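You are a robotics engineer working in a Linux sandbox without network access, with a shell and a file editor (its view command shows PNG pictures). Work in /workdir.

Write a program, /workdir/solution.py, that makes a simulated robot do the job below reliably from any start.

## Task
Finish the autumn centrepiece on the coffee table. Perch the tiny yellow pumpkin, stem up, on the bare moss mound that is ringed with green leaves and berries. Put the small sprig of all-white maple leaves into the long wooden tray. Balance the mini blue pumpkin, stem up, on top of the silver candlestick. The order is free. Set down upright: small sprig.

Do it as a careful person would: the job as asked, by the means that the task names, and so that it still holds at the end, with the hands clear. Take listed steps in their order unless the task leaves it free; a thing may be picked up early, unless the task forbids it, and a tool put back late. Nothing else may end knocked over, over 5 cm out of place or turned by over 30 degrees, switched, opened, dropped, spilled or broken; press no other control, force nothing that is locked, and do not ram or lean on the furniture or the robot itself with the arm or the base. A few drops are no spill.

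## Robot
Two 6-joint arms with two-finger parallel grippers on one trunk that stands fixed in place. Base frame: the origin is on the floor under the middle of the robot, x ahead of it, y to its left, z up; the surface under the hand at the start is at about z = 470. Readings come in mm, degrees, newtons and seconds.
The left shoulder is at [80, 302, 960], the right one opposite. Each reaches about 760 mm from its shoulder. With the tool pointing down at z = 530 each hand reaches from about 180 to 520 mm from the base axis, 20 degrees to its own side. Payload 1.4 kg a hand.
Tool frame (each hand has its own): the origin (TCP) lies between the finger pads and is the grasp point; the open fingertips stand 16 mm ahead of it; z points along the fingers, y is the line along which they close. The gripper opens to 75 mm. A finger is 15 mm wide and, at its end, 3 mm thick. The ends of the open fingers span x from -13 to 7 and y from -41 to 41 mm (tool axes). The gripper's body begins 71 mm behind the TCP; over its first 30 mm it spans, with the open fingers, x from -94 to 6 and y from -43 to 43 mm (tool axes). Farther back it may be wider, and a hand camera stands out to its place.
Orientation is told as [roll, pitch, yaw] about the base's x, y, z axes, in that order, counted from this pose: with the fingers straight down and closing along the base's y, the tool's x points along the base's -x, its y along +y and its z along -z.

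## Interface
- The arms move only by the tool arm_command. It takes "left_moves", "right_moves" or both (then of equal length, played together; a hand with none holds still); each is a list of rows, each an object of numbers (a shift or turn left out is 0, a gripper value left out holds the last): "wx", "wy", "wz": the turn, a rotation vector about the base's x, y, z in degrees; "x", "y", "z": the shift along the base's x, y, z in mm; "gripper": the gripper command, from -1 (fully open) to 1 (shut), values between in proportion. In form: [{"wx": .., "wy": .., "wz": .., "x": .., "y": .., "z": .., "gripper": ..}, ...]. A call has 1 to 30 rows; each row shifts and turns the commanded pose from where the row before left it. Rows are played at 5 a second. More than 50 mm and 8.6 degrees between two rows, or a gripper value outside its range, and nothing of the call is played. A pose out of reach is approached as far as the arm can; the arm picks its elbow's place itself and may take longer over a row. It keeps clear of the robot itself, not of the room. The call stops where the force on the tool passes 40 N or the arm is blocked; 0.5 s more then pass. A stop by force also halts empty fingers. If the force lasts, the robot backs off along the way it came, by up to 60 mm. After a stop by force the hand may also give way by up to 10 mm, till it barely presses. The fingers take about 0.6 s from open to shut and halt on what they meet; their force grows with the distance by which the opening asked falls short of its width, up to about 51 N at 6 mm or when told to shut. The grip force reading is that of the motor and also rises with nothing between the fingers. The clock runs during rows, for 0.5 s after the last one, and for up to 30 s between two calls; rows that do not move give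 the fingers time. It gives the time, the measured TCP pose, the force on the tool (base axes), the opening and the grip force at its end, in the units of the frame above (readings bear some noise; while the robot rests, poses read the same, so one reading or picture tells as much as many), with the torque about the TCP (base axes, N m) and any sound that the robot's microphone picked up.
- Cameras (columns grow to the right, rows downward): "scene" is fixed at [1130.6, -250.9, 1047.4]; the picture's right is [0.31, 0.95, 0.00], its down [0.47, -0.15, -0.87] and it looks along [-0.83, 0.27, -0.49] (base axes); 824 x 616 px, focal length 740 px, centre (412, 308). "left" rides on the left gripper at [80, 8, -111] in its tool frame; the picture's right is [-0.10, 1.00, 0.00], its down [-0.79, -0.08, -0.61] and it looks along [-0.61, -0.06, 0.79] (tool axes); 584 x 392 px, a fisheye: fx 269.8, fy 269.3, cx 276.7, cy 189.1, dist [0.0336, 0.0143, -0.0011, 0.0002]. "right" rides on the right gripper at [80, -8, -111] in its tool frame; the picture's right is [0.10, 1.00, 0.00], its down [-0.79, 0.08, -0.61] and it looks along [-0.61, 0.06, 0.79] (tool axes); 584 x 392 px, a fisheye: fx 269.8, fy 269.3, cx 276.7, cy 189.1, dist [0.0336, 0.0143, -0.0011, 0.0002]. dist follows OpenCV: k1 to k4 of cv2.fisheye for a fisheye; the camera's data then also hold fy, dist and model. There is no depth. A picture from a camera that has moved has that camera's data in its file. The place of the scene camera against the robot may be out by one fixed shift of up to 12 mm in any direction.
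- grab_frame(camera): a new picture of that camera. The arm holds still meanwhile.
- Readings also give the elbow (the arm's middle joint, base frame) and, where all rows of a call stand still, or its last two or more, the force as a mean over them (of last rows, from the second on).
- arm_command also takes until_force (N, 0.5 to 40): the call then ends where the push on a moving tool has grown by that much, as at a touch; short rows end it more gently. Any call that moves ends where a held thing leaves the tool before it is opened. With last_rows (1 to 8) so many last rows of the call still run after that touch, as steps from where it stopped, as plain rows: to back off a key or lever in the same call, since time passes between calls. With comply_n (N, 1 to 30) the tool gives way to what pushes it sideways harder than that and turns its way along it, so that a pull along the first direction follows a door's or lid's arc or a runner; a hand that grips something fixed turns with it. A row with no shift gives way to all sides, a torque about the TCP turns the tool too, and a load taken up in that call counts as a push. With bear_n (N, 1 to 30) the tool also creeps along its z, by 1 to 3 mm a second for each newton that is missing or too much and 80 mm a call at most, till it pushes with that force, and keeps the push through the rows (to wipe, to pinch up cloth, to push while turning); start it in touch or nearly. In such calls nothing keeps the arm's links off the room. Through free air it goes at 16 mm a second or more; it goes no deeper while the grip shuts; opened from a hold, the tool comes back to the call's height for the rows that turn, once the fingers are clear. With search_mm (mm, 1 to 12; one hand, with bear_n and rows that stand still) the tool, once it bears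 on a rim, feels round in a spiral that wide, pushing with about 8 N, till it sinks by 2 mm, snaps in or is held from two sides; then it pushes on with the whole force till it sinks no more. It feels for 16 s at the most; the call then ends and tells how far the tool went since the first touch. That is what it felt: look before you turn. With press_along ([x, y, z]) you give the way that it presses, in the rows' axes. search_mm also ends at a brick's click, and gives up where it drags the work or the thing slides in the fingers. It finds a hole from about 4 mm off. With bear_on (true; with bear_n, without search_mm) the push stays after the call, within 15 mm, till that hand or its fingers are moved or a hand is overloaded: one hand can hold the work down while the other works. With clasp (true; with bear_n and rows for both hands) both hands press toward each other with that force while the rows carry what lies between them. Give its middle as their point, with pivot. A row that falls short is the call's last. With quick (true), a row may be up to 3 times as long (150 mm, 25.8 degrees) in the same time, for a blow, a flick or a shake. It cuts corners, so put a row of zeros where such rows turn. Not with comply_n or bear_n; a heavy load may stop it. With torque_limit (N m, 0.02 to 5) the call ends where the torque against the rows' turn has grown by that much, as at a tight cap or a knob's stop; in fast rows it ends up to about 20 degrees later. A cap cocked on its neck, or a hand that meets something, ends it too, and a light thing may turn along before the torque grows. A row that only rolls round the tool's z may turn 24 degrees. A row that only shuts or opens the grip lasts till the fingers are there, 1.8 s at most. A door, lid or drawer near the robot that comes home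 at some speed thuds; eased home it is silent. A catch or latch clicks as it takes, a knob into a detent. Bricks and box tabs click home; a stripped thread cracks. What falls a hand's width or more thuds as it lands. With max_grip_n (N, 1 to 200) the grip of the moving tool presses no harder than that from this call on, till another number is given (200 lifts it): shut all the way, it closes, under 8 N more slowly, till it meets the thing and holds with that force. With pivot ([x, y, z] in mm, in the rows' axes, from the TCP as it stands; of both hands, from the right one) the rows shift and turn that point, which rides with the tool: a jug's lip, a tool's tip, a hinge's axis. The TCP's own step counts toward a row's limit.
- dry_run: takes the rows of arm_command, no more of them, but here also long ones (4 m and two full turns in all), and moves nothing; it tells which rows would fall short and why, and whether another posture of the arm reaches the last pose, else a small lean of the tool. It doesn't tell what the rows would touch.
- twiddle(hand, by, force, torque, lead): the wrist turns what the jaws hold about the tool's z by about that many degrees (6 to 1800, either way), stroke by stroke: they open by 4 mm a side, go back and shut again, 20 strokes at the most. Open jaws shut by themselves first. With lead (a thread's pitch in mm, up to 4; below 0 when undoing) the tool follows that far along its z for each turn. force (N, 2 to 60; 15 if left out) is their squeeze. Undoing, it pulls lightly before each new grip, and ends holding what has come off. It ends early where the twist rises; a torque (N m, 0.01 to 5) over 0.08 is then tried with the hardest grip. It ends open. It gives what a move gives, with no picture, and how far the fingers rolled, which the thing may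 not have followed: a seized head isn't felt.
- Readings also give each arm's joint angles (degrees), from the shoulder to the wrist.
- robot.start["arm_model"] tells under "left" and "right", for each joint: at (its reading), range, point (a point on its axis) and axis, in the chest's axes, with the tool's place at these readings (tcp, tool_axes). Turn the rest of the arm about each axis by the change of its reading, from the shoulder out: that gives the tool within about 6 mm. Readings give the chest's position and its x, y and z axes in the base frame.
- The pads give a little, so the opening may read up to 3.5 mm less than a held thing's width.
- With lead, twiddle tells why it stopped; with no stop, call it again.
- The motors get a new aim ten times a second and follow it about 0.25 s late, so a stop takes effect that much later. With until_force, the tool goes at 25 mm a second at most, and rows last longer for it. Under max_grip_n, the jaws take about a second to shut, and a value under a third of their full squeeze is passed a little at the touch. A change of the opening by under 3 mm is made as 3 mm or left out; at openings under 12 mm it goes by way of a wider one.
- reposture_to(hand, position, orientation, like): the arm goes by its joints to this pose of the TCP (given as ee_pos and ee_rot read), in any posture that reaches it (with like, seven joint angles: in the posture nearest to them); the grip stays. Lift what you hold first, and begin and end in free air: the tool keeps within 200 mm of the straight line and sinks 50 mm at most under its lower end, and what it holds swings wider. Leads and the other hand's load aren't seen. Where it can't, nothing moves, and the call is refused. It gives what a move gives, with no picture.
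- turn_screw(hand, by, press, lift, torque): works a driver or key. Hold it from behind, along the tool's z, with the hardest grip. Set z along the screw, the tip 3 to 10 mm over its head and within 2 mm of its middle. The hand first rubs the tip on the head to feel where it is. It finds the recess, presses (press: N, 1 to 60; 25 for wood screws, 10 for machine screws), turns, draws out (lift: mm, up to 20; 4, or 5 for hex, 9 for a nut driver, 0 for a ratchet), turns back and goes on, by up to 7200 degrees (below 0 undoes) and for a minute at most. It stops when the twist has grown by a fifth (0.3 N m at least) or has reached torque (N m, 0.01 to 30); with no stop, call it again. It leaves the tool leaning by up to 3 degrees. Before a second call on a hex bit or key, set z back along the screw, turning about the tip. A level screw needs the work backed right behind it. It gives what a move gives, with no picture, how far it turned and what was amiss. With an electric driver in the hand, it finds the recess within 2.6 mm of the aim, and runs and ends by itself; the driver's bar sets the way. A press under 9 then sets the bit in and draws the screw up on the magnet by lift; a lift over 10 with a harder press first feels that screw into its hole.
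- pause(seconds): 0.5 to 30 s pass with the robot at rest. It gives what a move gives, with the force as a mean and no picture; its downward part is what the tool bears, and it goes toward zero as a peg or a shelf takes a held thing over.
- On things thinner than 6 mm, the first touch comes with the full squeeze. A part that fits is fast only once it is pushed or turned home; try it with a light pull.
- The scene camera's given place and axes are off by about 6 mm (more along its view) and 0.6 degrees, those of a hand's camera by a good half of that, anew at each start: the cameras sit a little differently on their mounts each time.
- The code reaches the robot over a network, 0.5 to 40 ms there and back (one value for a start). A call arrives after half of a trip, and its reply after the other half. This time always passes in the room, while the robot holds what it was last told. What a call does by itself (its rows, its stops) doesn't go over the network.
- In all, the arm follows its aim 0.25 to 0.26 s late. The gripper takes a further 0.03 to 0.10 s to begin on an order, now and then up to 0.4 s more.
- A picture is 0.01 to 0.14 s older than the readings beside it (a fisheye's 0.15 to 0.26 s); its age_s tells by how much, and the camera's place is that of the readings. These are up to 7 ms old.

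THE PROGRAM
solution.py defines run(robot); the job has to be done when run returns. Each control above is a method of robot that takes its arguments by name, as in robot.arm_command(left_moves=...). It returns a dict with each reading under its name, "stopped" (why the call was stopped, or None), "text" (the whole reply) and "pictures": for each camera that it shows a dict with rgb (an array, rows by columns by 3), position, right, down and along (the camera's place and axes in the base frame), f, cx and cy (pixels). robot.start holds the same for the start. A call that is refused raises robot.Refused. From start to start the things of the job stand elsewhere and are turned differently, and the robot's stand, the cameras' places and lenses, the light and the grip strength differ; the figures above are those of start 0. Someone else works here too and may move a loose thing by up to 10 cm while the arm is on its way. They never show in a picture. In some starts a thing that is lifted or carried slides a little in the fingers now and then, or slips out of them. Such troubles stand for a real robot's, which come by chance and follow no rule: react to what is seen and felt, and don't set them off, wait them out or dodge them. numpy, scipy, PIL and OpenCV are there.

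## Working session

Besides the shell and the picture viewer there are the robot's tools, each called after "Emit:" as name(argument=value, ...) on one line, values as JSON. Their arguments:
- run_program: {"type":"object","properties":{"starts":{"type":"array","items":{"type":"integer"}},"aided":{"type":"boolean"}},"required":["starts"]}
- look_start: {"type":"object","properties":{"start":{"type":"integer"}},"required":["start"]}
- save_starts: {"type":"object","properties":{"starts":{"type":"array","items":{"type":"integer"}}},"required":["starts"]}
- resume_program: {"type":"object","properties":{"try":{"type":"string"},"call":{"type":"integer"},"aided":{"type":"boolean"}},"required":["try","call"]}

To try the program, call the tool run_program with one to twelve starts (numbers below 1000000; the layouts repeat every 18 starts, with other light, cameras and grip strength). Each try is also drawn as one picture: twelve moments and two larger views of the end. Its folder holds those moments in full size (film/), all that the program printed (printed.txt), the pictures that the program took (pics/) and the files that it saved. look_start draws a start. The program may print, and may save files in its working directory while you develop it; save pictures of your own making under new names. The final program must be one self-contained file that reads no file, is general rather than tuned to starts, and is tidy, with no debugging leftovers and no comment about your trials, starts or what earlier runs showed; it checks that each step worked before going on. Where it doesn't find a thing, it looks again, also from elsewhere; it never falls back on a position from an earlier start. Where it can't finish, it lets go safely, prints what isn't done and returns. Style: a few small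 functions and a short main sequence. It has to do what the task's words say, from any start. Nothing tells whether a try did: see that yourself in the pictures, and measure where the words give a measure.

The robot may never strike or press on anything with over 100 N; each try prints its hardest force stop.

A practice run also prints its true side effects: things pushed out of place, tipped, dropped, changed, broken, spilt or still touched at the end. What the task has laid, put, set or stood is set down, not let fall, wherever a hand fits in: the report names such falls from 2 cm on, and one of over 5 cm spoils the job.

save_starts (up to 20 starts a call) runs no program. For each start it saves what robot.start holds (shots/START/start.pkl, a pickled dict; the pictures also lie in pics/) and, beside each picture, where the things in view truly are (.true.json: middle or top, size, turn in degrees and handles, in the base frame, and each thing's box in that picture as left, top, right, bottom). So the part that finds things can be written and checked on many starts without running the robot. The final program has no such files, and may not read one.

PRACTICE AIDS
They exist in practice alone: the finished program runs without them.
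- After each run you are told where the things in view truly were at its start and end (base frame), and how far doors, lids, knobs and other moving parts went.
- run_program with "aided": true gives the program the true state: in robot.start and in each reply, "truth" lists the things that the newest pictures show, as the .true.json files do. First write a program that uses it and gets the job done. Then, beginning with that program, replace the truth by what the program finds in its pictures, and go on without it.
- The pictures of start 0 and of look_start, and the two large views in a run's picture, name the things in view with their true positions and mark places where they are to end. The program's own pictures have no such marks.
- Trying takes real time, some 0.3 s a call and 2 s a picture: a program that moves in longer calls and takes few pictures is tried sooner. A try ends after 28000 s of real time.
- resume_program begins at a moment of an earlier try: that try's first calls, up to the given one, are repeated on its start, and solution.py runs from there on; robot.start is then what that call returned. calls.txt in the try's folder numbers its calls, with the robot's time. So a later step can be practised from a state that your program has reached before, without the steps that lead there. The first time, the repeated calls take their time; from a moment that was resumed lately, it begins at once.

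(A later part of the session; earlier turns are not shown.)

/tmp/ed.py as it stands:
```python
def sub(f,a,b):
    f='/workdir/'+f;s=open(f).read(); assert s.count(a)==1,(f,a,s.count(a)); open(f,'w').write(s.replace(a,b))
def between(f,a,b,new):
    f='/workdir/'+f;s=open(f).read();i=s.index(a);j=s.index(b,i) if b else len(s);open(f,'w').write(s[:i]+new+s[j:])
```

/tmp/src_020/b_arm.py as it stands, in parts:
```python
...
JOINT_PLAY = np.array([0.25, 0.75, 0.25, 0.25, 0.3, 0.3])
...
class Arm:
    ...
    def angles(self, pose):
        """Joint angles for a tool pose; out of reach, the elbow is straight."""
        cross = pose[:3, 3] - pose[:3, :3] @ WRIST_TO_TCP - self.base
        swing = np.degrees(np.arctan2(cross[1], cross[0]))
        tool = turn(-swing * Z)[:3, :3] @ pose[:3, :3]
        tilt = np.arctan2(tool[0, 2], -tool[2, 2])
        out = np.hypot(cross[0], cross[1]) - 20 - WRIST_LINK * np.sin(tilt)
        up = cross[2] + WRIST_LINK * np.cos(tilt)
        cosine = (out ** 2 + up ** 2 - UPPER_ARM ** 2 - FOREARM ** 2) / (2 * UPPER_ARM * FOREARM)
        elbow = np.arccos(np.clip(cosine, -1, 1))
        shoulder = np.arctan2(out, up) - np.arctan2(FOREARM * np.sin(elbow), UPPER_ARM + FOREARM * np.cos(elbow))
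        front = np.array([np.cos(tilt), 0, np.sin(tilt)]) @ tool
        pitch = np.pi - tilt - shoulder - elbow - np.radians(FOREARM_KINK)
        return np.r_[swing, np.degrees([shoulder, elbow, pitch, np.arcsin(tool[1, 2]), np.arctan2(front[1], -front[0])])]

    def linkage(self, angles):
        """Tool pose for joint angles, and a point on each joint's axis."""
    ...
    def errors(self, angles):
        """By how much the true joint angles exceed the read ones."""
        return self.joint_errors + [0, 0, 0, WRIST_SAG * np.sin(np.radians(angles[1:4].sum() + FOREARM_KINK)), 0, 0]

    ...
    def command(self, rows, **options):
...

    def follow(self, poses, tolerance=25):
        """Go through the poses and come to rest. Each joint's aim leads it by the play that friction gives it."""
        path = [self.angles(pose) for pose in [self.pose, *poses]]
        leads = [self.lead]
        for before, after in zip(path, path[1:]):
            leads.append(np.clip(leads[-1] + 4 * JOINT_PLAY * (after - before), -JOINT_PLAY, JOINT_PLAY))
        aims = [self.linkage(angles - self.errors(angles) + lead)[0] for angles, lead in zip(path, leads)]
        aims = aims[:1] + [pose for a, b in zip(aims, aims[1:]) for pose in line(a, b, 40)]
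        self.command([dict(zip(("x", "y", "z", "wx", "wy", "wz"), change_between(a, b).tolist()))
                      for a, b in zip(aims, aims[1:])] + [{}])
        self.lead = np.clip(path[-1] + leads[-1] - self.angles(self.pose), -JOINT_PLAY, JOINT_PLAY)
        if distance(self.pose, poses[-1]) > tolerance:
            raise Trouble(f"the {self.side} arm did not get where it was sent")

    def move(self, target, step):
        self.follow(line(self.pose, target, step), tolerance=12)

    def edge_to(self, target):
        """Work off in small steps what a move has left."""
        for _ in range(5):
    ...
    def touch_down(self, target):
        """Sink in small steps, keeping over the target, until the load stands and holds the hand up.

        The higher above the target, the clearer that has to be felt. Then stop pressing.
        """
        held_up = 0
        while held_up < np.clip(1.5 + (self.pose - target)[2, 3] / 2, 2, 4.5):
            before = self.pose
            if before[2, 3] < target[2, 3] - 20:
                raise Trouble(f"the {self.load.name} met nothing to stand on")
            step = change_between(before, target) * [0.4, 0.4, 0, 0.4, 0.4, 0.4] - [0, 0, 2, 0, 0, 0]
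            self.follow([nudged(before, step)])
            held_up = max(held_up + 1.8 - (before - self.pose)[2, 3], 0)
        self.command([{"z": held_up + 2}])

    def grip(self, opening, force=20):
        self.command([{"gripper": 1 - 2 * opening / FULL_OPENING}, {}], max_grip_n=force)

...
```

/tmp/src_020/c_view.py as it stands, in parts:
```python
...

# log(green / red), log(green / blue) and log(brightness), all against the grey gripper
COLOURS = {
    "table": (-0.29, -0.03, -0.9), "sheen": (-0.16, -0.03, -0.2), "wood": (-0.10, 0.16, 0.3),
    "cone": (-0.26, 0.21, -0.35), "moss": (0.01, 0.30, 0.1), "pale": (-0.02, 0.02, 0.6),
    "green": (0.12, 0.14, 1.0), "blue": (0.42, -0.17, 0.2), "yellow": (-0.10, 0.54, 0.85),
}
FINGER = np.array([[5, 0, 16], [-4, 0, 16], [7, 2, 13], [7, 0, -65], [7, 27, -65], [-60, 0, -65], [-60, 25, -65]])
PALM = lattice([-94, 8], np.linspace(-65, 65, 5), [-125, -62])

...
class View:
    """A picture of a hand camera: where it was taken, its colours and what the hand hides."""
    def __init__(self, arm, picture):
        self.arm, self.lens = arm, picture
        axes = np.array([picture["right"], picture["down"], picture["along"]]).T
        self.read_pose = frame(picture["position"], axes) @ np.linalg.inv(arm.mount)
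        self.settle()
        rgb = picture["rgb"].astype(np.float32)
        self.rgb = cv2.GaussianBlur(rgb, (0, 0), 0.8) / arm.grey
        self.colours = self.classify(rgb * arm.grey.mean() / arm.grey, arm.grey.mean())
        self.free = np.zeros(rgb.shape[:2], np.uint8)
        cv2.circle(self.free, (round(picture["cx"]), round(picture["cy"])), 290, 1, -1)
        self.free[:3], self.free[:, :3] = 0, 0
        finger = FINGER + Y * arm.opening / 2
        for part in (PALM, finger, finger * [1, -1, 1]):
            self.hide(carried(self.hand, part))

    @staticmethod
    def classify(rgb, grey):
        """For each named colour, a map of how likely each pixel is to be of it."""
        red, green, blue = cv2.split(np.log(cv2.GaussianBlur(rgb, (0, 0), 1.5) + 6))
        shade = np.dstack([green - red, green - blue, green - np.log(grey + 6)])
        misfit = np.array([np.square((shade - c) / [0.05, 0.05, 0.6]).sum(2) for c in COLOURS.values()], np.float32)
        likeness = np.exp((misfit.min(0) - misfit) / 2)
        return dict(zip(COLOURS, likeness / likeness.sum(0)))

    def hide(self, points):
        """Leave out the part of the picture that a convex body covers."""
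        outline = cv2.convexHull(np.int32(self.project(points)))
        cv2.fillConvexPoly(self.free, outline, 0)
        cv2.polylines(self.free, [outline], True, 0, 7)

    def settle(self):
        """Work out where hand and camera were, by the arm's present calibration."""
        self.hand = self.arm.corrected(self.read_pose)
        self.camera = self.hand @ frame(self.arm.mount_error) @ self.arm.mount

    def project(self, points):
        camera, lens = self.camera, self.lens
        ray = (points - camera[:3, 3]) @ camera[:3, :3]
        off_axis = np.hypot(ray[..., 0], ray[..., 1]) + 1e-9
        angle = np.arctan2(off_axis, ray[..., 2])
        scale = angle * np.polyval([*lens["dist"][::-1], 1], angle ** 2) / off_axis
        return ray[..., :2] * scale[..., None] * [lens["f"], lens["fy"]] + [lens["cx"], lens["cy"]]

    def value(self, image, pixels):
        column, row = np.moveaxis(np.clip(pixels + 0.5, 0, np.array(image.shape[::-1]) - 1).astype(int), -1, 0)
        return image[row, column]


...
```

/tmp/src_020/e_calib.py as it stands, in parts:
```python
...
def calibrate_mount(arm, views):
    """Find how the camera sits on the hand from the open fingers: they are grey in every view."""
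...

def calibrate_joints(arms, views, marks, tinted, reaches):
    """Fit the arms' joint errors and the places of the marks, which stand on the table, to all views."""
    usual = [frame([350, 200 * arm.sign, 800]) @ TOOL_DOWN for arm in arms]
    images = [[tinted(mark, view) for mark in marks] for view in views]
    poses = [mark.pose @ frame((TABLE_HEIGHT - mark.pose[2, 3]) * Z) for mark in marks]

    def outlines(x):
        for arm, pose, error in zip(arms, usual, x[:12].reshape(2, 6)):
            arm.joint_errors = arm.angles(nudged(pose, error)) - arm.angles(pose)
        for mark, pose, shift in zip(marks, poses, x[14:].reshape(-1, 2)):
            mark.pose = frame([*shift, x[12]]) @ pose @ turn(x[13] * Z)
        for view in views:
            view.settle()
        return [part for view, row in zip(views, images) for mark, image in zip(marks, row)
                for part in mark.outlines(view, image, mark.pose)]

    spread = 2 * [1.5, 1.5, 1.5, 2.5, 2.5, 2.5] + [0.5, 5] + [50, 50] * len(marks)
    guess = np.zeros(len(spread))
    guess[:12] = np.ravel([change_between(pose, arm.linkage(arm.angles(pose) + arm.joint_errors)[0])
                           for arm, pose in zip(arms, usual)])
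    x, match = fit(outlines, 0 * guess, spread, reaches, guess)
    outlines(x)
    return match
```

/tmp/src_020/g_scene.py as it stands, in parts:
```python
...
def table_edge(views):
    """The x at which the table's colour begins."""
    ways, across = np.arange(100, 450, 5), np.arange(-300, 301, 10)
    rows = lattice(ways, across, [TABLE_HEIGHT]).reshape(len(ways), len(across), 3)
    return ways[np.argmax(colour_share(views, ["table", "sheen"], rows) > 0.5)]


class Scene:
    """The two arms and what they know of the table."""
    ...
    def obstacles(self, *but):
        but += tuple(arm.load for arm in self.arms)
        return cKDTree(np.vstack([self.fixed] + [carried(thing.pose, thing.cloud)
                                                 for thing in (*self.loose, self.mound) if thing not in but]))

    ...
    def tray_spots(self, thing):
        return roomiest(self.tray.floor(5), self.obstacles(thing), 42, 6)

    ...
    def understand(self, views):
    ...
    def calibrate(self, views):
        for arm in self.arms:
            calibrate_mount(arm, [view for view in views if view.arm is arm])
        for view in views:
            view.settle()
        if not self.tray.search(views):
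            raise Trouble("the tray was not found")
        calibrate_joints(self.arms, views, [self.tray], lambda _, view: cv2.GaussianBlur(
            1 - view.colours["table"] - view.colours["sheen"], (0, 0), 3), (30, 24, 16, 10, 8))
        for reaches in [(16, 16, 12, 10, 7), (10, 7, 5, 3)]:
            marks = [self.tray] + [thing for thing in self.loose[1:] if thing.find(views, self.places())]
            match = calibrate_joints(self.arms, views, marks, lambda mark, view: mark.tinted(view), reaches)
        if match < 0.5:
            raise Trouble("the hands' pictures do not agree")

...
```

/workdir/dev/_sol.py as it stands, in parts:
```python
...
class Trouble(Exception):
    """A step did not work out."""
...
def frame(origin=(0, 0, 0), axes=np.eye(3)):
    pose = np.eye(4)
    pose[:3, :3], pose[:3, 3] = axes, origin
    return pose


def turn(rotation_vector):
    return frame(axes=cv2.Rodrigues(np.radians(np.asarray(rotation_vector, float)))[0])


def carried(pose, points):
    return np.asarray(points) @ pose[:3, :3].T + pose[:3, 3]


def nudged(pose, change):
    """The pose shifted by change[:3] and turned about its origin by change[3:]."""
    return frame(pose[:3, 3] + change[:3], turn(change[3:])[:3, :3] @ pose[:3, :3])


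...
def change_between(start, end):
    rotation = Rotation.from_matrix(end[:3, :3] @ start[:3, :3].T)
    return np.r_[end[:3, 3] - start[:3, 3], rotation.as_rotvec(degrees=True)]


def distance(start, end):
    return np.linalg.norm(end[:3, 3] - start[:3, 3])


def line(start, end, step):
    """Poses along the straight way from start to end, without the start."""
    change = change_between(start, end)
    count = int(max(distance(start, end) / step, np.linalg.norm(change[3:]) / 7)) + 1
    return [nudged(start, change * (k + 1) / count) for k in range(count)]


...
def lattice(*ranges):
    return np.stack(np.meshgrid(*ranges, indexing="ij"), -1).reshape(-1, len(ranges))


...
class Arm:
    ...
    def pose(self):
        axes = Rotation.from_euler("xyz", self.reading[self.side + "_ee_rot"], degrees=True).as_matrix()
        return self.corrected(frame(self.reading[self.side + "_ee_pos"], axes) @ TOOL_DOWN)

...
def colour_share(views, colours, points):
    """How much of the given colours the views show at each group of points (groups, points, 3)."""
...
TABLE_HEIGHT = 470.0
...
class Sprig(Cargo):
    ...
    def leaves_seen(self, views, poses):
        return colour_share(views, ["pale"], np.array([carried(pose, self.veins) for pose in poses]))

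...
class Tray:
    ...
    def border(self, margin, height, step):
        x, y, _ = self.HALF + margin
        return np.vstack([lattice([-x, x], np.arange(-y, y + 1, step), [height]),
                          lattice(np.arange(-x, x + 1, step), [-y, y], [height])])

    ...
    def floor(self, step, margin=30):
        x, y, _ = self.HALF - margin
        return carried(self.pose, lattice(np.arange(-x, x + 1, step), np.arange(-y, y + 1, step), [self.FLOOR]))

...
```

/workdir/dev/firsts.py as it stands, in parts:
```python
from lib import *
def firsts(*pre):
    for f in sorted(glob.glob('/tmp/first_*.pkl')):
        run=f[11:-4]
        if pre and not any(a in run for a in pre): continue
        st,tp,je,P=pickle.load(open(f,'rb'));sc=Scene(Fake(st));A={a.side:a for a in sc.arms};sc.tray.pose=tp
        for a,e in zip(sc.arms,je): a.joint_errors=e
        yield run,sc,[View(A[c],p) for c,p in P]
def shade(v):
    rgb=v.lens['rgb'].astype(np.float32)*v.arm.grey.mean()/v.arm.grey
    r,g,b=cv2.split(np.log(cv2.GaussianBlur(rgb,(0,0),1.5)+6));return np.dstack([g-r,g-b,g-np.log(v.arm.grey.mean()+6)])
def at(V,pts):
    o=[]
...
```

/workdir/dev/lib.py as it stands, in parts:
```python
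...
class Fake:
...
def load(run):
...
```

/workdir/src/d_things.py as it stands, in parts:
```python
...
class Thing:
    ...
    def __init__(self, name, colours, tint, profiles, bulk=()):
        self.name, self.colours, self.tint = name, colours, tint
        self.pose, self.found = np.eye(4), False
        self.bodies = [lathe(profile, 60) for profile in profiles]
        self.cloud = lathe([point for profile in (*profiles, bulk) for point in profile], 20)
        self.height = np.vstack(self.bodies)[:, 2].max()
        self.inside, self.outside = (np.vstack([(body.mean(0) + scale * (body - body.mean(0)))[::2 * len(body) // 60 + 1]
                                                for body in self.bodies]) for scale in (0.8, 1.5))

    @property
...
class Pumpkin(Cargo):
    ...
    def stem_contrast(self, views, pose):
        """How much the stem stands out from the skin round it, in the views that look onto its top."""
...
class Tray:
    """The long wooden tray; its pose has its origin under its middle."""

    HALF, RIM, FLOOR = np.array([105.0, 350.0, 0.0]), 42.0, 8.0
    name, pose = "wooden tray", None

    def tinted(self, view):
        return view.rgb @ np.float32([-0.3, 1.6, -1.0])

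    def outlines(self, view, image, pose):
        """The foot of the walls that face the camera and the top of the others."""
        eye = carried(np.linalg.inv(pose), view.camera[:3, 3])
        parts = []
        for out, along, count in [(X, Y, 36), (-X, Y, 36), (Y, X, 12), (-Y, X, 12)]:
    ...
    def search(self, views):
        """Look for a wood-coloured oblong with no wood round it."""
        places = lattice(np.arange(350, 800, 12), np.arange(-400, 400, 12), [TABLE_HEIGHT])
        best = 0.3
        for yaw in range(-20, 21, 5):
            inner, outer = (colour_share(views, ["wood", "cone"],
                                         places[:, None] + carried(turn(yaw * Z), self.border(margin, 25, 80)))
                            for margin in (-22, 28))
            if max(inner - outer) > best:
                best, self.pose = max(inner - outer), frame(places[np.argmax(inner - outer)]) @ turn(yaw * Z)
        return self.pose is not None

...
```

```bash
cd /workdir; PYTHONPATH=/tmp python - <<'EOF'
from ed import *
f='src/b_arm.py'
between(f,'''    def follow(self''','''    def move(self''','''    def follow(self, poses, tolerance=25):
        """Go through the poses and come to rest; tells by how much the hand's aim was shifted.

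        Each joint's aim leads it by the play that friction gives it.
        """
        path = [self.angles(pose) for pose in [self.pose, *poses]]
        leads = [self.lead]
        for before, after in zip(path, path[1:]):
            leads.append(np.clip(leads[-1] + 4 * JOINT_PLAY * (after - before), -JOINT_PLAY, JOINT_PLAY))
        aims = [self.linkage(angles - self.errors(angles) + lead)[0] for angles, lead in zip(path, leads)]
        aims = aims[:1] + [pose for a, b in zip(aims, aims[1:]) for pose in line(a, b, 40)]
        self.command([dict(zip(("x", "y", "z", "wx", "wy", "wz"), change_between(a, b).tolist()))
                      for a, b in zip(aims, aims[1:])] + [{}])
        self.lead = np.clip(path[-1] + leads[-1] - self.angles(self.pose), -JOINT_PLAY, JOINT_PLAY)
        if distance(self.pose, poses[-1]) > tolerance:
            raise Trouble(f"the {self.side} arm did not get where it was sent")
        return (aims[-1] - aims[0])[:3, 3]

''')
between(f,'''        held_up = 0
''','''    def grip(''','''        held_up = pressed = 0
        height = (self.pose - target)[2, 3]
        while held_up < np.clip(1.5 + height / 2, 2, 4.5) and pressed < 6 + max(height, 0):
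            if height < -20:
                raise Trouble(f"the {self.load.name} met nothing to stand on")
            step = change_between(self.pose, target) * [0.4, 0.4, 0, 0.4, 0.4, 0.4] - [0, 0, 2, 0, 0, 0]
            asked = -self.follow([nudged(self.pose, step)])[2]
            sunk = height - (self.pose - target)[2, 3]
            height -= sunk
            held_up, pressed = max(held_up + 1.8 - sunk, 0), max(pressed + asked - sunk, 0)
        self.command([{"z": max(held_up, pressed) + 2}])

''')
sub(f,'''        return np.r_[swing, np.degrees([shoulder, elbow, pitch, np.arcsin(tool[1, 2]), np.arctan2(front[1], -front[0])])]
''','''        side, roll = np.arcsin(tool[1, 2]), np.arctan2(front[1], -front[0])
        return np.r_[swing, np.degrees([shoulder, elbow, pitch, side, roll])]
''')
f='src/c_view.py'
between(f,'''        rgb = picture["rgb"].astype(np.float32)
''','''        cv2.circle(self.free''','''        self.develop()
        self.free = np.zeros(self.rgb.shape[:2], np.uint8)
''')
between(f,'''    @staticmethod
    def classify''','''    def hide(''','''    def develop(self):
        """Balance the picture by the camera's grey, and map how likely each pixel is to be of each named colour."""
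        rgb, level = self.lens["rgb"] / self.arm.grey, self.arm.grey.mean()
        self.rgb = cv2.GaussianBlur(rgb, (0, 0), 0.8)
        red, green, blue = cv2.split(np.log(cv2.GaussianBlur(rgb, (0, 0), 1.5) * level + 6))
        shade = np.dstack([green - red, green - blue, green - np.log(level + 6)])
        misfit = np.array([np.square((shade - c) / [0.05, 0.05, 0.6]).sum(2) for c in COLOURS.values()], np.float32)
        likeness = np.exp((misfit.min(0) - misfit) / 2)
        self.colours = dict(zip(COLOURS, likeness / likeness.sum(0)))

''')
sub(f,'''        column, row = np.moveaxis(np.clip(pixels + 0.5, 0, np.array(image.shape[::-1]) - 1).astype(int), -1, 0)
''','''        column, row = np.moveaxis(np.clip(pixels + 0.5, 0, np.array(image.shape[1::-1]) - 1).astype(int), -1, 0)
''')
EOF
cd dev; cat > t_wood3.py <<'EOF'
from firsts import *
np.set_printoptions(precision=3)
def med(W,pts):
    o=[]
    for v in W:
        px=v.project(pts);o.append(v.value(v.rgb,px)[v.value(v.free,px)>0])
    return np.median(np.vstack(o),0)
S=[]
for run,sc,V in firsts():
    fl=carried(sc.tray.pose,np.vstack([lattice(np.arange(-20,21,10),np.arange(100,170,10),[8]),lattice(np.arange(-20,21,10),np.arange(-300,-230,10),[8])]))
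    for a in sc.arms:
        W=[v for v in V if v.arm is a];assert W[0].rgb.dtype==np.float32
        S.append([med(W,fl),med(W,sc.tray.floor(8,10)),med(W,carried(sc.tray.pose,sc.tray.border(-10,25,8)))])
S=np.log(S);T=np.stack([S[...,1]-S[...,0],S[...,1]-S[...,2],S[...,1]],-1)
print('median rgb',np.exp(np.median(S,0)));print('std',T.std(0));print('diff to bare: mean',(T-T[:,:1]).mean(0),'std',(T-T[:,:1]).std(0),'max',abs(T-T[:,:1]-(T-T[:,:1]).mean(0)).max(0))
print('floor vs border',(T[:,1]-T[:,2]).std(0))
EOF
python t_wood3.py
```

```text
median rgb [[1.949 1.784 1.504]
 [1.474 1.357 1.138]
 [1.464 1.321 1.098]]
std [[0.017 0.023 0.166]
 [0.015 0.019 0.158]
 [0.015 0.015 0.192]]
diff to bare: mean [[ 0.     0.     0.   ]
 [-0.001  0.008 -0.28 ]
 [-0.014  0.029 -0.32 ]] std [[0.    0.    0.   ]
 [0.012 0.011 0.089]
 [0.018 0.026 0.144]] max [[0.    0.    0.   ]
 [0.032 0.036 0.23 ]
 [0.052 0.086 0.355]]
floor vs border [0.016 0.022 0.118]
```

```bash
cd /workdir/dev; cat > t_wood3.py <<'EOF'
from firsts import *
np.set_printoptions(precision=3)
def smp(W,pts):
    o=[]
    for v in W:
        px=v.project(pts);o.append(v.value(v.rgb,px)[v.value(v.free,px)>0])
    return np.log(np.vstack(o)+0.01)
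M=np.array([[-1,1,0],[0,1,-1],[0,1,0]]).T
def mode(s,sig):
    m=np.median(s,0)
    for _ in range(15): m=np.average(s,0,np.exp(-np.square((s-m)@M/sig).sum(1)/2))
    return m
def dens(s,r):
    return np.median(s[max(cKDTree(s@M/r).query_ball_point(s[::10]@M/r,1),key=len)],0)
S=[];N=[]
for run,sc,V in firsts():
    fl=carried(sc.tray.pose,np.vstack([lattice(np.arange(-20,21,10),np.arange(100,170,10),[8]),lattice(np.arange(-20,21,10),np.arange(-300,-230,10),[8])]))
    for a in sc.arms:
        W=[v for v in V if v.arm is a];s=smp(W,sc.tray.floor(8,10));s2=smp(W,sc.tray.floor(8,30));N.append(run)
        S.append([np.median(smp(W,fl),0),np.median(s,0),np.median(s2,0),mode(s,[.04,.04,.4]),mode(s,[.04,.04,9]),mode(s2,[.04,.04,.4]),dens(s,[.04,.04,.3])])
S=np.array(S);T=S@M
print('median rgb',np.exp(np.median(S,0)));print('std',T.std(0));D=T-T[:,:1];print('diff to bare: mean',D.mean(0),'std',D.std(0),'max',abs(D-D.mean(0)).max(0))
print('left-right',(T[::2]-T[1::2]).std(0))
EOF
python t_wood3.py
```

```text
median rgb [[1.959 1.794 1.514]
 [1.484 1.367 1.148]
 [1.531 1.407 1.192]
 [1.516 1.399 1.187]
 [1.456 1.333 1.13 ]
 [1.567 1.453 1.232]
 [1.669 1.529 1.3  ]]
std [[0.017 0.023 0.165]
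 [0.014 0.019 0.157]
 [0.016 0.022 0.154]
 [0.014 0.023 0.177]
 [0.014 0.024 0.184]
 [0.014 0.024 0.175]
 [0.02  0.033 0.201]]
diff to bare: mean [[ 0.     0.     0.   ]
 [-0.001  0.007 -0.278]
 [ 0.003 -0.    -0.232]
 [-0.007  0.001 -0.262]
 [-0.009  0.002 -0.305]
 [-0.006 -0.003 -0.23 ]
 [-0.003 -0.006 -0.148]] std [[0.    0.    0.   ]
 [0.012 0.011 0.088]
 [0.011 0.009 0.077]
 [0.009 0.006 0.074]
 [0.009 0.007 0.078]
 [0.009 0.006 0.063]
 [0.015 0.022 0.155]] max [[0.    0.    0.   ]
 [0.032 0.036 0.228]
 [0.033 0.039 0.207]
 [0.031 0.016 0.184]
 [0.031 0.017 0.192]
 [0.029 0.018 0.136]
 [0.086 0.165 1.042]]
left-right [[0.02  0.011 0.168]
 [0.015 0.014 0.171]
 [0.015 0.013 0.165]
 [0.014 0.008 0.186]
 [0.014 0.008 0.183]
 [0.015 0.009 0.183]
 [0.023 0.033 0.227]]
```

```bash
cd /workdir/dev; cat > t_tray.py <<'EOF'
from firsts import *
np.set_printoptions(precision=2)
def search(tray,views,crit):
    places = lattice(np.arange(350, 800, 12), np.arange(-400, 400, 12), [TABLE_HEIGHT]);yaw=0
    inner, outer = (colour_share(views, crit, places[:, None] + carried(turn(yaw * Z), tray.border(margin, 25, 80))) for margin in (-22, 28))
    s=(inner-outer)*(-1 if 'table' in crit else 1);d=np.linalg.norm(places-tray.pose[:3,3],axis=1)
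    return '%.2f/%.2f'%(s[d<40].max(),s[d>70].max())
for run,sc,V in firsts('start2000','start76','start54','start2007','start7097','start126','start2004','start110','start2009'):
    G=[a.grey.copy() for a in sc.arms];s=run[9:].ljust(5)
    for b in ((1,1,1),(1.05,1,.9),(.95,1,1.1)):
        for a,g in zip(sc.arms,G): a.grey=g*np.float32(b)
        for v in V: v.develop()
        s+=' | '+' '.join(search(sc.tray,V,c) for c in (['wood','cone'],['table','sheen'],['wood','cone','moss','pale']))
    print(s,flush=True)
EOF
python t_tray.py
```

```text
54    | 0.74/0.57 0.80/0.64 0.76/0.60 | 0.49/0.38 0.73/0.59 0.69/0.55 | 0.68/0.55 0.71/0.57 0.70/0.56
76    | 0.64/0.48 0.49/0.38 0.47/0.37 | 0.27/0.24 0.46/0.37 0.40/0.36 | 0.56/0.42 0.46/0.36 0.45/0.35
7097  | 0.64/0.53 0.70/0.54 0.63/0.48 | 0.43/0.35 0.65/0.49 0.58/0.46 | 0.50/0.35 0.61/0.44 0.58/0.39
110   | 0.67/0.50 0.64/0.48 0.63/0.46 | 0.42/0.33 0.60/0.46 0.59/0.42 | 0.47/0.37 0.53/0.41 0.53/0.39
126   | 0.73/0.56 0.79/0.61 0.74/0.57 | 0.48/0.38 0.71/0.56 0.66/0.51 | 0.62/0.49 0.67/0.53 0.65/0.52
2000  | 0.61/0.46 0.51/0.38 0.51/0.39 | 0.38/0.37 0.46/0.36 0.46/0.38 | 0.61/0.44 0.48/0.35 0.50/0.34
2004  | 0.64/0.49 0.62/0.47 0.63/0.46 | 0.35/0.27 0.59/0.44 0.57/0.44 | 0.38/0.34 0.43/0.35 0.46/0.35
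2007  | 0.68/0.52 0.62/0.48 0.60/0.47 | 0.26/0.23 0.57/0.47 0.54/0.45 | 0.43/0.40 0.49/0.40 0.49/0.40
2009  | 0.73/0.55 0.76/0.59 0.73/0.53 | 0.43/0.37 0.67/0.51 0.61/0.46 | 0.54/0.40 0.63/0.49 0.61/0.45
```

```bash
cd /workdir; PYTHONPATH=/tmp python - <<'EOF'
from ed import *
f='src/d_things.py'
between(f,'''        """Look for a wood-coloured oblong''','''        return self.pose is not None''','''        """Look for an oblong that hides the table's colour."""
        places = lattice(np.arange(350, 800, 12), np.arange(-400, 400, 12), [TABLE_HEIGHT])
        best = 0.25
        for yaw in range(-20, 21, 5):
            inner, outer = (colour_share(views, TABLE_COLOURS,
                                         places[:, None] + carried(turn(yaw * Z), self.border(margin, 25, 80)))
                            for margin in (-22, 28))
            if max(outer - inner) > best:
                best, self.pose = max(outer - inner), frame(places[np.argmax(outer - inner)]) @ turn(yaw * Z)
''')
sub(f,'''        self.inside, self.outside = (np.vstack([(body.mean(0) + scale * (body - body.mean(0)))[::2 * len(body) // 60 + 1]
                                                for body in self.bodies]) for scale in (0.8, 1.5))
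''','''        self.inside, self.outside = (np.vstack([body.mean(0) + scale * (body - body.mean(0))[::len(body) // 30 + 1]
                                                for body in self.bodies]) for scale in (0.8, 1.5))
''')
f='src/c_view.py'
sub(f,"all against the grey gripper","all against the gripper's grey")
sub(f,'''}
FINGER =''','''}
TABLE_COLOURS = ["table", "sheen"]
FINGER =''')
f='src/e_calib.py'
sub(f,'''def calibrate_joints(''','''def calibrate_colours(arm, views, tray):
    """Set the camera's grey by the tray's floor, for the gripper may stand in another light than the table."""
    floors = [(view, view.project(tray.floor(8))) for view in views]
    shown = np.vstack([view.value(view.rgb, pixels)[view.value(view.free, pixels) > 0] for view, pixels in floors])
    if len(shown) > 200:
        arm.grey *= np.median(shown, axis=0) / tray.FLOOR_COLOUR
        for view in views:
            view.develop()


def calibrate_joints(''')
sub('src/d_things.py','''    name, pose = "wooden tray", None
''','''    FLOOR_COLOUR = np.array([1.52, 1.40, 1.18])
    name, pose = "wooden tray", None
''')
f='src/g_scene.py'
sub(f,'colour_share(views, ["table", "sheen"], rows)','colour_share(views, TABLE_COLOURS, rows)')
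between(f,'''        for arm in self.arms:
            calibrate_mount''','''        for reaches in''','''        own_views = {arm: [view for view in views if view.arm is arm] for arm in self.arms}
        for arm in self.arms:
            calibrate_mount(arm, own_views[arm])
        for view in views:
            view.settle()
        if not self.tray.search(views):
            raise Trouble("the tray was not found")
        calibrate_joints(self.arms, views, [self.tray], lambda _, view: cv2.GaussianBlur(
            1 - sum(view.colours[colour] for colour in TABLE_COLOURS), (0, 0), 3), (30, 24, 16, 10, 8))
        for arm in self.arms:
            calibrate_colours(arm, own_views[arm], self.tray)
''')
EOF
cd dev; cat > t_all.py <<'EOF'
from firsts import *
import re
np.set_printoptions(precision=0)
part=int(sys.argv[1]);bias=np.float32(eval(sys.argv[2]));pre=sys.argv[3:]
F=[f for f in sorted(glob.glob('/tmp/first_*.pkl')) if not pre or any(a in f for a in pre)]
for f in F[part::2]:
    run=f[11:-4];st,tp,je,P=pickle.load(open(f,'rb'));sc=Scene(Fake(st));A={a.side:a for a in sc.arms}
    for a in sc.arms: a.grey*=bias
    V=[View(A[c],p) for c,p in P]
    N=open(f'/workdir/runs/{run}/notes.txt').read()
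    try: sc.understand(V)
    except Trouble as e: print(run,e,flush=True);continue
    s=run[4:].ljust(11)+'tray %.0f'%distance(tp,sc.tray.pose)
    for t in (*sc.loose,sc.mound):
        m=re.search(t.name+r' True \[([^\]]*)\]',N);s+=' %s %s%s'%(t.name[:2],'%.0f'%np.linalg.norm(t.place-[float(x) for x in m[1].split()]) if t.found and m else 'MISS','TIP' if getattr(t,'tipped',0) else '')
    sp=sc.tray_spots(sc.sprig);low=sc.obstacles(sc.sprig).data;low=low[low[:,2]<550]
    print(s,'edge',sc.edge,'spots',cKDTree(low[:,:2]).query(np.array(sp).reshape(-1,3)[:,:2])[0],'n',len(sc.fixed),'stem %.2f %.2f'%tuple(t.stem_contrast(V,t.pose) for t in (sc.yellow,sc.blue)),flush=True)
EOF
python -c "import lib"; (python t_all.py 0 '(1,1,1)' > /tmp/a0.txt 2>&1 &); timeout 570 python t_all.py 1 '(1,1,1)' > /tmp/a1.txt 2>&1; sleep 5; cat /tmp/a0.txt /tmp/a1.txt
```

```text
start54    tray 1 wh MISS ye MISS bl MISS ca MISS mo MISS edge 225 spots [76. 66. 52. 51. 51. 46.] n 6519 stem 0.38 1.21
start63    tray 0 wh MISS ye MISS bl MISS ca MISS mo MISS edge 340 spots [76. 68. 59. 51. 46. 46.] n 7334 stem 0.49 1.13
start65    tray 0 wh MISS ye MISS bl MISS ca MISS mo MISS edge 185 spots [74. 64. 54. 51. 51.] n 6611 stem 0.67 1.35
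start68    tray 0 wh MISS ye MISS bl MISS ca MISS mo MISS edge 235 spots [74. 66. 62. 47. 46. 44.] n 8410 stem 0.54 1.28
start70    tray 1 wh MISS ye MISS bl MISS ca MISS mo MISS edge 185 spots [72. 64. 61. 46. 46. 45.] n 6833 stem 0.55 1.20
start73    tray 0 wh 0 ye 0 bl 0 ca 0 mo 0 edge 240 spots [76. 66. 56. 54. 51. 49.] n 7288 stem 0.64 1.32
start76    tray 0 wh 0 ye 0 bl 0 ca 0 mo 1 edge 335 spots [76. 67. 51. 48. 47. 45.] n 6972 stem 0.65 1.26
start79    tray 0 wh 0 ye 0 bl 0 ca 0 mo 0 edge 290 spots [77. 67. 56. 56. 56. 45.] n 7047 stem 0.52 1.27
start10100 tray 0 wh 0 ye 0 bl 0 ca 0 mo 0 edge 235 spots [74. 61. 57. 46. 43.] n 8463 stem 0.39 1.24
start11101 tray 0 wh 0 ye 0 bl 0 ca 0 mo 0 edge 185 spots [77. 65. 56. 56. 55. 47.] n 7298 stem 0.59 1.30
start2092  tray 0 wh 0 ye 0 bl 0 ca 0 mo 0 edge 335 spots [76. 70. 61. 51. 49. 45.] n 7016 stem 0.56 1.17
start4094  tray 0 wh 0 ye 0 bl 0 ca 0 mo 0 edge 190 spots [73. 61. 59. 50. 45. 44.] n 8422 stem 0.60 1.42
start6096  tray 0 wh 0 ye 0 bl 0 ca 0 mo 0 edge 280 spots [74. 64. 54. 54. 51. 46.] n 7837 stem 0.60 1.31
start8098  tray 0 wh 0 ye 0 bl 0 ca 0 mo 0 edge 185 spots [72. 64. 59. 46. 45. 42.] n 6799 stem 0.53 1.23
start109   tray 0 wh 0 ye 0 bl 0 ca 0 mo 0 edge 240 spots [76. 66. 56. 54. 51. 46.] n 7178 stem 0.60 1.26
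start114   tray 0 wh 0 ye 0 bl 0 ca 0 mo 0 edge 245 spots [71. 64. 53. 46.] n 7261 stem 0.48 1.13
start113   tray 0 wh 0 ye 0 bl 0 ca 0 mo 0 edge 185 spots [72. 61. 60. 49. 45. 45.] n 8083 stem 0.49 1.24
start118   tray 0 wh 0 ye 0 bl 0 ca 0 mo 1 edge 135 spots [77. 66. 62. 47. 46. 43.] n 7598 stem 0.57 1.23
start123   tray 0 wh 0 ye 0 bl 0 ca 0 mo 0 edge 285 spots [77. 67. 66. 49. 47. 46.] n 7151 stem 0.61 1.31
start118   tray 0 wh 0 ye 0 bl 0 ca 0 mo 0 edge 135 spots [76. 67. 55. 51. 46. 44.] n 7218 stem 0.59 1.23
start127   tray 0 wh 0 ye 0 bl 0 ca 0 mo 0 edge 240 spots [74. 65. 55. 54. 51. 45.] n 7491 stem 0.60 1.21
start2000  tray 0 wh MISS ye 0 bl 0 ca 0 mo 1 edge 235 spots [71. 61. 55. 46. 44. 43.] n 7188 stem 0.46 1.16
start2002  tray 0 wh 0 ye 0 bl 0 ca 0 mo 0 edge 340 spots [76. 67. 61. 51. 47. 44.] n 7241 stem 0.62 1.30
start2004  tray 0 wh 0 ye 0 bl 0 ca 0 mo 0 edge 245 spots [74. 61. 55. 46. 44. 44.] n 7498 stem 0.55 1.23
start2006  tray 0 wh 0 ye 0 bl 0 ca 0 mo 0 edge 190 spots [72. 66. 59. 46. 44.] n 8586 stem 0.57 1.26
start2008  tray 0 wh 0 ye 0 bl 0 ca 0 mo 0 edge 135 spots [77. 67. 64. 46. 46. 44.] n 7186 stem 0.59 1.18
start2010  tray 0 wh 0 ye 0 bl 0 ca 0 mo 0 edge 280 spots [74. 63. 54. 51. 51. 45.] n 7701 stem 0.61 1.32
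start57    tray 0 wh MISS ye MISS bl MISS ca MISS mo MISS edge 235 spots [74. 67. 57. 51. 44. 43.] n 6503 stem 0.50 1.31
start64    tray 0 wh MISS ye MISS bl MISS ca MISS mo MISS edge 135 spots [76. 65. 61. 51. 50. 46.] n 7344 stem 0.50 1.29
start67    tray 0 wh MISS ye MISS bl MISS ca MISS mo MISS edge 185 spots [77. 67. 56. 56. 55. 46.] n 7230 stem 0.60 1.23
start69    tray 0 wh MISS ye MISS bl MISS ca MISS mo MISS edge 285 spots [76. 67. 61. 51. 51. 49.] n 7210 stem 0.60 1.25
start71    tray 0 wh MISS ye MISS bl MISS ca MISS mo MISS edge 235 spots [72. 64. 59. 47. 46. 45.] n 7142 stem 0.65 1.33
start74    tray 0 wh 0 ye 0 bl 0 ca 0 mo 0 edge 240 spots [74. 62. 58. 51. 44. 42.] n 7916 stem 0.47 1.28
start78    tray 0 wh 0 ye 0 bl 0 ca 0 mo 0 edge 245 spots [71. 64. 52. 46. 46. 44.] n 7050 stem 0.56 1.25
start84    tray 0 wh 0 ye 0 bl 0 ca 0 mo 0 edge 285 spots [73. 64. 56. 52. 46. 45.] n 7618 stem 0.60 1.31
start1091  tray 0 wh 0 ye 0 bl 0 ca 0 mo 0 edge 185 spots [74. 63. 54. 51. 51. 49.] n 6523 stem 0.62 1.35
start12102 tray 0 wh 0 ye 0 bl 0 ca 0 mo 0 edge 245 spots [70. 64. 56. 46.] n 7245 stem 0.53 1.19
start3093  tray 0 wh 0 ye 0 bl 0 ca 0 mo 0 edge 285 spots [76. 67. 61. 51. 50. 49.] n 7243 stem 0.64 1.35
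start5095  tray 0 wh 0 ye 0 bl 0 ca 0 mo 0 edge 240 spots [76. 65. 61. 51. 50. 44.] n 7271 stem 0.62 1.29
start7097  tray 0 wh 0 ye 0 bl 0 ca 0 mo 0 edge 185 spots [74. 63. 60. 51. 46. 45.] n 7846 stem 0.50 1.31
start9099  tray 0 wh 0 ye 0 bl 0 ca 0 mo 0 edge 340 spots [73. 67. 57. 51. 49. 46.] n 7424 stem 0.63 1.22
start110   tray 0 wh 0 ye 0 bl 0 ca 0 mo 0 edge 240 spots [74. 62. 61. 49. 46. 43.] n 7746 stem 0.47 1.17
start120   tray 0 wh 0 ye 0 bl 0 ca 0 mo 0 edge 280 spots [73. 63. 61. 51. 45. 44.] n 7592 stem 0.57 1.32
start117   tray 0 wh 0 ye 0 bl 0 ca 0 mo 0 edge 340 spots [74. 69. 57. 46. 46. 46.] n 7601 stem 0.52 1.22
start121   tray 0 wh 0 ye 0 bl 0 ca 0 mo 0 edge 185 spots [77. 69. 56. 55. 54. 46.] n 7382 stem 0.55 1.30
start125   tray 0 wh 0 ye 0 bl 0 ca 0 mo 0 edge 235 spots [71. 64. 54. 49. 46. 43.] n 7067 stem 0.64 1.37
start126   tray 0 wh 0 ye 0 bl 0 ca 0 mo 0 edge 230 spots [76. 66. 53. 52. 51. 49.] n 6539 stem 0.35 1.19
start129   tray 0 wh 0 ye 0 bl 0 ca 0 mo 0 edge 240 spots [76. 67. 66. 49. 46. 44.] n 6864 stem 0.47 1.11
start2001  tray 0 wh 0 ye 0 bl 0 ca 0 mo 0 edge 240 spots [74. 67. 54. 51. 45. 44.] n 6892 stem 0.43 1.25
start2003  tray 1 wh 0 ye 0 bl 0 ca 0 mo 1 edge 185 spots [76. 61. 59. 50. 46. 42.] n 8515 stem 0.49 1.39
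start2005  tray 0 wh 0 ye 0 bl 0 ca 0 mo 0 edge 290 spots [77. 67. 56. 56. 55. 47.] n 7029 stem 0.47 1.29
start2007  tray 0 wh 0 ye 0 bl 0 ca 0 mo 0 edge 340 spots [76. 72. 56. 56. 49. 49.] n 7060 stem 0.53 1.19
start2009  tray 0 wh 0 ye 0 bl 0 ca 0 mo 0 edge 185 spots [72. 64. 59. 47. 46. 42.] n 6597 stem 0.63 1.35
start2011  tray 0 wh 0 ye 0 bl 0 ca 0 mo 0 edge 185 spots [78. 69. 61. 51. 48. 47.] n 7225 stem 0.63 1.27
```

```bash
cd /workdir/dev; grep -m3 "sprig" ../runs/015_start54/notes.txt; cat > t_col.py <<'EOF'
from firsts import *
import re
np.set_printoptions(precision=2)
for run,sc,V in firsts(*sys.argv[1:]):
    N=open(f'/workdir/runs/{run}/notes.txt').read()
    for a in sc.arms: calibrate_colours(a,[v for v in V if v.arm is a],sc.tray)
    s=run[9:].ljust(6)
    for t in (sc.sprig,sc.candlestick,sc.mound):
        m=re.search(t.name+r' (?:True )?\[([^\]]*)\]',N);t.pose=frame([float(x) for x in m[1].split()])
    th=sc.sprig;st=[th.pose@turn(y*Z) for y in range(0,360,4)];sco=th.leaves_seen(V,st);th.pose=st[sco.argmax()]
    s+='leaf %.2f %s'%(sco.max(),np.median(at(V,carried(th.pose,th.veins)),0))
    for t in (sc.sprig,sc.candlestick,sc.mound):
        s+=' | %s %.2f %.2f %s'%(t.name[:5],colour_share(V,t.colours,carried(t.pose,t.inside)[None])[0],colour_share(V,t.colours,carried(t.pose,t.outside)[None])[0],np.median(at(V,carried(t.pose,t.inside)),0))
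    print(s,flush=True)
EOF
python t_col.py
```

```text
26    white sprig [273.9 201.8 470.1] 0.52 0.60
26 > plan white sprig
26     ('white sprig', 'left', 5, True, 10, 3, 10)
54    leaf 0.74 [-0.02  0.02  0.4 ] | white 0.54 0.17 [-0.01  0.25 -0.09] | candl 0.82 0.28 [-0.03  0.03  0.79] | moss  0.68 0.13 [0.02 0.25 0.68]
57    leaf 0.73 [-0.04  0.06  0.26] | white 0.74 0.20 [-0.    0.28  0.04] | candl 0.79 0.10 [-0.01  0.04  0.68] | moss  0.75 0.15 [0.02 0.29 0.47]
63    leaf 0.64 [-0.04  0.05  0.28] | white 0.70 0.23 [-0.01  0.28 -0.18] | candl 0.88 0.27 [-0.03  0.03  0.59] | moss  0.88 0.10 [0.02 0.28 0.44]
64    leaf 0.62 [-0.05  0.05  0.68] | white 0.71 0.22 [-0.02  0.29  0.09] | candl 0.85 0.12 [-0.03  0.03  0.51] | moss  0.92 0.14 [0.02 0.29 0.5 ]
65    leaf 0.76 [-0.03  0.05  0.43] | white 0.61 0.17 [-0.01  0.27  0.09] | candl 0.82 0.10 [-0.03  0.02  0.55] | moss  0.70 0.14 [0.02 0.28 0.48]
67    leaf 0.69 [-0.02  0.02  0.15] | white 0.64 0.17 [ 0.01  0.25 -0.25] | candl 0.84 0.16 [-0.01  0.03  0.59] | moss  0.86 0.12 [0.02 0.3  0.49]
68    leaf 0.71 [-0.02  0.02  0.08] | white 0.65 0.20 [ 0.    0.26 -0.4 ] | candl 0.80 0.24 [-0.04  0.04  0.39] | moss  0.85 0.14 [0.01 0.29 0.5 ]
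69    leaf 0.79 [-0.02  0.06  0.78] | white 0.56 0.16 [-0.    0.26  0.14] | candl 0.86 0.16 [-0.01  0.03  0.66] | moss  0.85 0.10 [0.03 0.28 0.44]
70    leaf 0.64 [-0.04  0.07  0.29] | white 0.59 0.15 [-0.02  0.25  0.08] | candl 0.79 0.23 [-0.01  0.03  0.71] | moss  0.76 0.12 [0.02 0.27 0.53]
71    leaf 0.63 [-0.05  0.05  0.22] | white 0.53 0.15 [-0.02  0.23  0.04] | candl 0.77 0.18 [-0.03  0.05  0.46] | moss  0.58 0.16 [0.03 0.26 0.48]
73    leaf 0.55 [-0.04  0.07  0.11] | white 0.60 0.17 [-0.02  0.27 -0.36] | candl 0.79 0.16 [-0.03  0.04  0.37] | moss  0.88 0.10 [0.02 0.3  0.5 ]
74    leaf 0.47 [-0.05  0.07  0.02] | white 0.61 0.17 [-0.02  0.26 -0.28] | candl 0.83 0.19 [-0.04  0.03  0.57] | moss  0.79 0.13 [0.02 0.28 0.4 ]
76    leaf 0.37 [-0.08  0.06  0.03] | white 0.73 0.19 [-0.    0.26 -0.14] | candl 0.64 0.10 [-0.05  0.07  0.46] | moss  0.80 0.15 [-0.    0.29  0.38]
78    leaf 0.72 [-0.03  0.03  0.16] | white 0.75 0.19 [ 0.    0.31 -0.47] | candl 0.90 0.18 [-0.02  0.02  0.53] | moss  0.88 0.15 [0.03 0.29 0.32]
79    leaf 0.68 [-0.03  0.05  0.24] | white 0.68 0.19 [-0.01  0.28 -0.14] | candl 0.83 0.09 [-0.02  0.03  0.63] | moss  0.86 0.10 [0.03 0.29 0.45]
84    leaf 0.77 [-0.04  0.04  0.36] | white 0.65 0.17 [-0.02  0.26 -0.19] | candl 0.87 0.30 [-0.03  0.03  0.62] | moss  0.81 0.12 [0.01 0.28 0.5 ]
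10100 leaf 0.42 [-0.05  0.09  0.06] | white 0.71 0.24 [-0.01  0.31 -0.13] | candl 0.74 0.20 [-0.04  0.05  0.36] | moss  0.87 0.20 [0.02 0.3  0.41]
1091  leaf 0.77 [-0.04  0.05  0.43] | white 0.59 0.15 [-0.02  0.26 -0.01] | candl 0.82 0.11 [-0.01  0.02  0.58] | moss  0.75 0.12 [0.02 0.28 0.52]
11101 leaf 0.65 [-0.02  0.05  0.42] | white 0.70 0.18 [-0.01  0.3  -0.01] | candl 0.86 0.13 [-0.03  0.05  0.59] | moss  0.95 0.12 [0.02 0.3  0.47]
12102 leaf 0.74 [0.01 0.   0.43] | white 0.55 0.15 [ 0.01  0.23 -0.14] | candl 0.77 0.15 [-0.03  0.06  0.47] | moss  0.88 0.17 [0.02 0.29 0.39]
2092  leaf 0.47 [-0.06  0.06  0.06] | white 0.78 0.20 [-0.    0.3  -0.22] | candl 0.81 0.14 [-0.04  0.04  0.57] | moss  0.90 0.12 [0.01 0.28 0.38]
3093  leaf 0.79 [-0.02  0.06  0.83] | white 0.55 0.15 [0.   0.24 0.13] | candl 0.79 0.14 [-0.02  0.05  0.6 ] | moss  0.82 0.13 [0.03 0.28 0.45]
4094  leaf 0.58 [-0.06  0.06  0.19] | white 0.61 0.17 [-0.03  0.27 -0.11] | candl 0.83 0.24 [-0.06  0.02  0.62] | moss  0.87 0.16 [0.   0.28 0.54]
5095  leaf 0.58 [-0.03  0.07  0.19] | white 0.47 0.18 [-0.03  0.23 -0.3 ] | candl 0.81 0.16 [-0.03  0.04  0.41] | moss  0.76 0.09 [0.03 0.3  0.47]
6096  leaf 0.67 [-0.04  0.05  0.35] | white 0.67 0.18 [-0.03  0.29 -0.13] | candl 0.84 0.27 [-0.04  0.04  0.52] | moss  0.88 0.13 [0.01 0.29 0.5 ]
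7097  leaf 0.54 [-0.06  0.05  0.13] | white 0.70 0.23 [-0.01  0.28 -0.15] | candl 0.75 0.21 [-0.05  0.04  0.52] | moss  0.95 0.17 [0.01 0.3  0.53]
8098  leaf 0.68 [-0.04  0.03  0.25] | white 0.52 0.17 [-0.01  0.21  0.13] | candl 0.79 0.29 [-0.01  0.01  0.55] | moss  0.69 0.12 [0.03 0.28 0.52]
9099  leaf 0.74 [-0.03  0.03  0.34] | white 0.81 0.26 [ 0.01  0.29 -0.12] | candl 0.90 0.28 [-0.02  0.02  0.59] | moss  0.91 0.11 [0.03 0.28 0.41]
109   leaf 0.62 [-0.03  0.08  0.18] | white 0.61 0.19 [-0.01  0.26 -0.22] | candl 0.81 0.15 [-0.03  0.04  0.39] | moss  0.79 0.09 [0.02 0.29 0.48]
110   leaf 0.56 [-0.05  0.07  0.07] | white 0.65 0.19 [-0.02  0.27 -0.29] | candl 0.88 0.19 [-0.04  0.04  0.53] | moss  0.82 0.11 [0.01 0.28 0.4 ]
114   leaf 0.70 [-0.03  0.03  0.42] | white 0.64 0.13 [-0.    0.26 -0.09] | candl 0.80 0.11 [-0.04  0.05  0.45] | moss  0.92 0.15 [0.02 0.3  0.35]
120   leaf 0.73 [-0.04  0.05  0.32] | white 0.64 0.17 [-0.02  0.31 -0.26] | candl 0.91 0.29 [-0.03  0.04  0.64] | moss  0.83 0.13 [0.01 0.28 0.53]
113   leaf 0.56 [-0.05  0.05  0.04] | white 0.77 0.18 [-0.03  0.3  -0.33] | candl 0.87 0.21 [-0.04  0.02  0.58] | moss  0.83 0.15 [0.02 0.28 0.63]
117   leaf 0.70 [-0.02  0.02  0.37] | white 0.81 0.22 [ 0.02  0.29 -0.18] | candl 0.93 0.28 [-0.02  0.03  0.62] | moss  0.91 0.11 [0.03 0.28 0.46]
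118   leaf 0.70 [0.   0.01 0.76] | white 0.67 0.20 [0.01 0.26 0.08] | candl 0.81 0.11 [-0.03  0.05  0.56] | moss  0.90 0.17 [0.02 0.29 0.48]
121   leaf 0.64 [-0.03  0.04  0.14] | white 0.59 0.17 [-0.02  0.26 -0.23] | candl 0.84 0.14 [-0.03  0.05  0.65] | moss  0.82 0.11 [0.02 0.28 0.5 ]
123   leaf 0.78 [-0.02  0.05  0.71] | white 0.56 0.17 [-0.    0.26  0.19] | candl 0.83 0.17 [-0.03  0.05  0.63] | moss  0.70 0.11 [0.02 0.27 0.43]
125   leaf 0.80 [-0.01  0.05  0.41] | white 0.64 0.19 [0.02 0.25 0.17] | candl 0.78 0.18 [-0.02  0.04  0.51] | moss  0.73 0.14 [0.02 0.28 0.5 ]
118   leaf 0.69 [-0.    0.01  0.77] | white 0.64 0.20 [0.01 0.26 0.15] | candl 0.80 0.12 [-0.04  0.05  0.55] | moss  0.90 0.15 [0.02 0.29 0.47]
126   leaf 0.73 [-0.02 -0.01  0.44] | white 0.52 0.17 [-0.    0.23 -0.04] | candl 0.77 0.28 [-0.05  0.04  0.72] | moss  0.71 0.11 [0.01 0.26 0.66]
127   leaf 0.63 [-0.02  0.08  0.19] | white 0.57 0.14 [-0.01  0.24 -0.15] | candl 0.79 0.14 [-0.02  0.03  0.43] | moss  0.80 0.10 [0.02 0.29 0.45]
129   leaf 0.75 [-0.02  0.05  0.24] | white 0.68 0.18 [ 0.02  0.25 -0.03] | candl 0.78 0.09 [-0.    0.04  0.64] | moss  0.71 0.16 [0.03 0.28 0.46]
2000  leaf 0.27 [-0.08  0.06 -0.17] | white 0.56 0.18 [-0.02  0.24 -0.2 ] | candl 0.62 0.14 [-0.05  0.07  0.42] | moss  0.93 0.17 [0.01 0.29 0.45]
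2001  leaf 0.64 [-0.04  0.05  0.17] | white 0.77 0.18 [-0.    0.3  -0.15] | candl 0.80 0.09 [-0.    0.02  0.63] | moss  0.75 0.19 [0.02 0.29 0.48]
2002  leaf 0.51 [-0.06  0.06  0.07] | white 0.85 0.21 [-0.02  0.3  -0.22] | candl 0.87 0.16 [-0.02  0.03  0.55] | moss  0.93 0.14 [0.02 0.29 0.45]
2003  leaf 0.51 [-0.06  0.05  0.09] | white 0.71 0.19 [-0.03  0.28 -0.09] | candl 0.84 0.18 [-0.05  0.03  0.44] | moss  0.76 0.15 [0.02 0.28 0.53]
2004  leaf 0.50 [-0.05  0.08  0.13] | white 0.77 0.16 [-0.01  0.31 -0.52] | candl 0.85 0.17 [-0.03  0.05  0.48] | moss  0.93 0.14 [0.03 0.29 0.31]
2005  leaf 0.57 [-0.04  0.07  0.16] | white 0.60 0.16 [-0.01  0.24 -0.14] | candl 0.75 0.11 [-0.03  0.06  0.57] | moss  0.72 0.10 [0.02 0.27 0.49]
2006  leaf 0.65 [-0.06  0.06  0.2 ] | white 0.59 0.16 [-0.03  0.26 -0.2 ] | candl 0.82 0.24 [-0.06  0.01  0.61] | moss  0.87 0.15 [-0.    0.27  0.5 ]
2007  leaf 0.59 [-0.03  0.07  0.45] | white 0.88 0.24 [ 0.02  0.3  -0.12] | candl 0.86 0.28 [-0.04  0.06  0.62] | moss  0.93 0.11 [0.02 0.29 0.44]
2008  leaf 0.68 [-0.02  0.04  0.8 ] | white 0.72 0.22 [0.01 0.27 0.1 ] | candl 0.79 0.13 [-0.03  0.06  0.56] | moss  0.96 0.16 [0.02 0.3  0.44]
2009  leaf 0.74 [-0.03  0.05  0.38] | white 0.62 0.17 [-0.01  0.27  0.01] | candl 0.75 0.12 [-0.03  0.03  0.51] | moss  0.80 0.13 [0.02 0.28 0.51]
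2010  leaf 0.74 [-0.03  0.05  0.25] | white 0.60 0.19 [-0.01  0.28 -0.21] | candl 0.81 0.31 [-0.03  0.04  0.54] | moss  0.73 0.14 [0.01 0.28 0.5 ]
2011  leaf 0.64 [-0.01  0.01  0.25] | white 0.64 0.18 [ 0.01  0.26 -0.22] | candl 0.85 0.17 [-0.01  0.03  0.61] | moss  0.82 0.18 [0.02 0.29 0.49]
```

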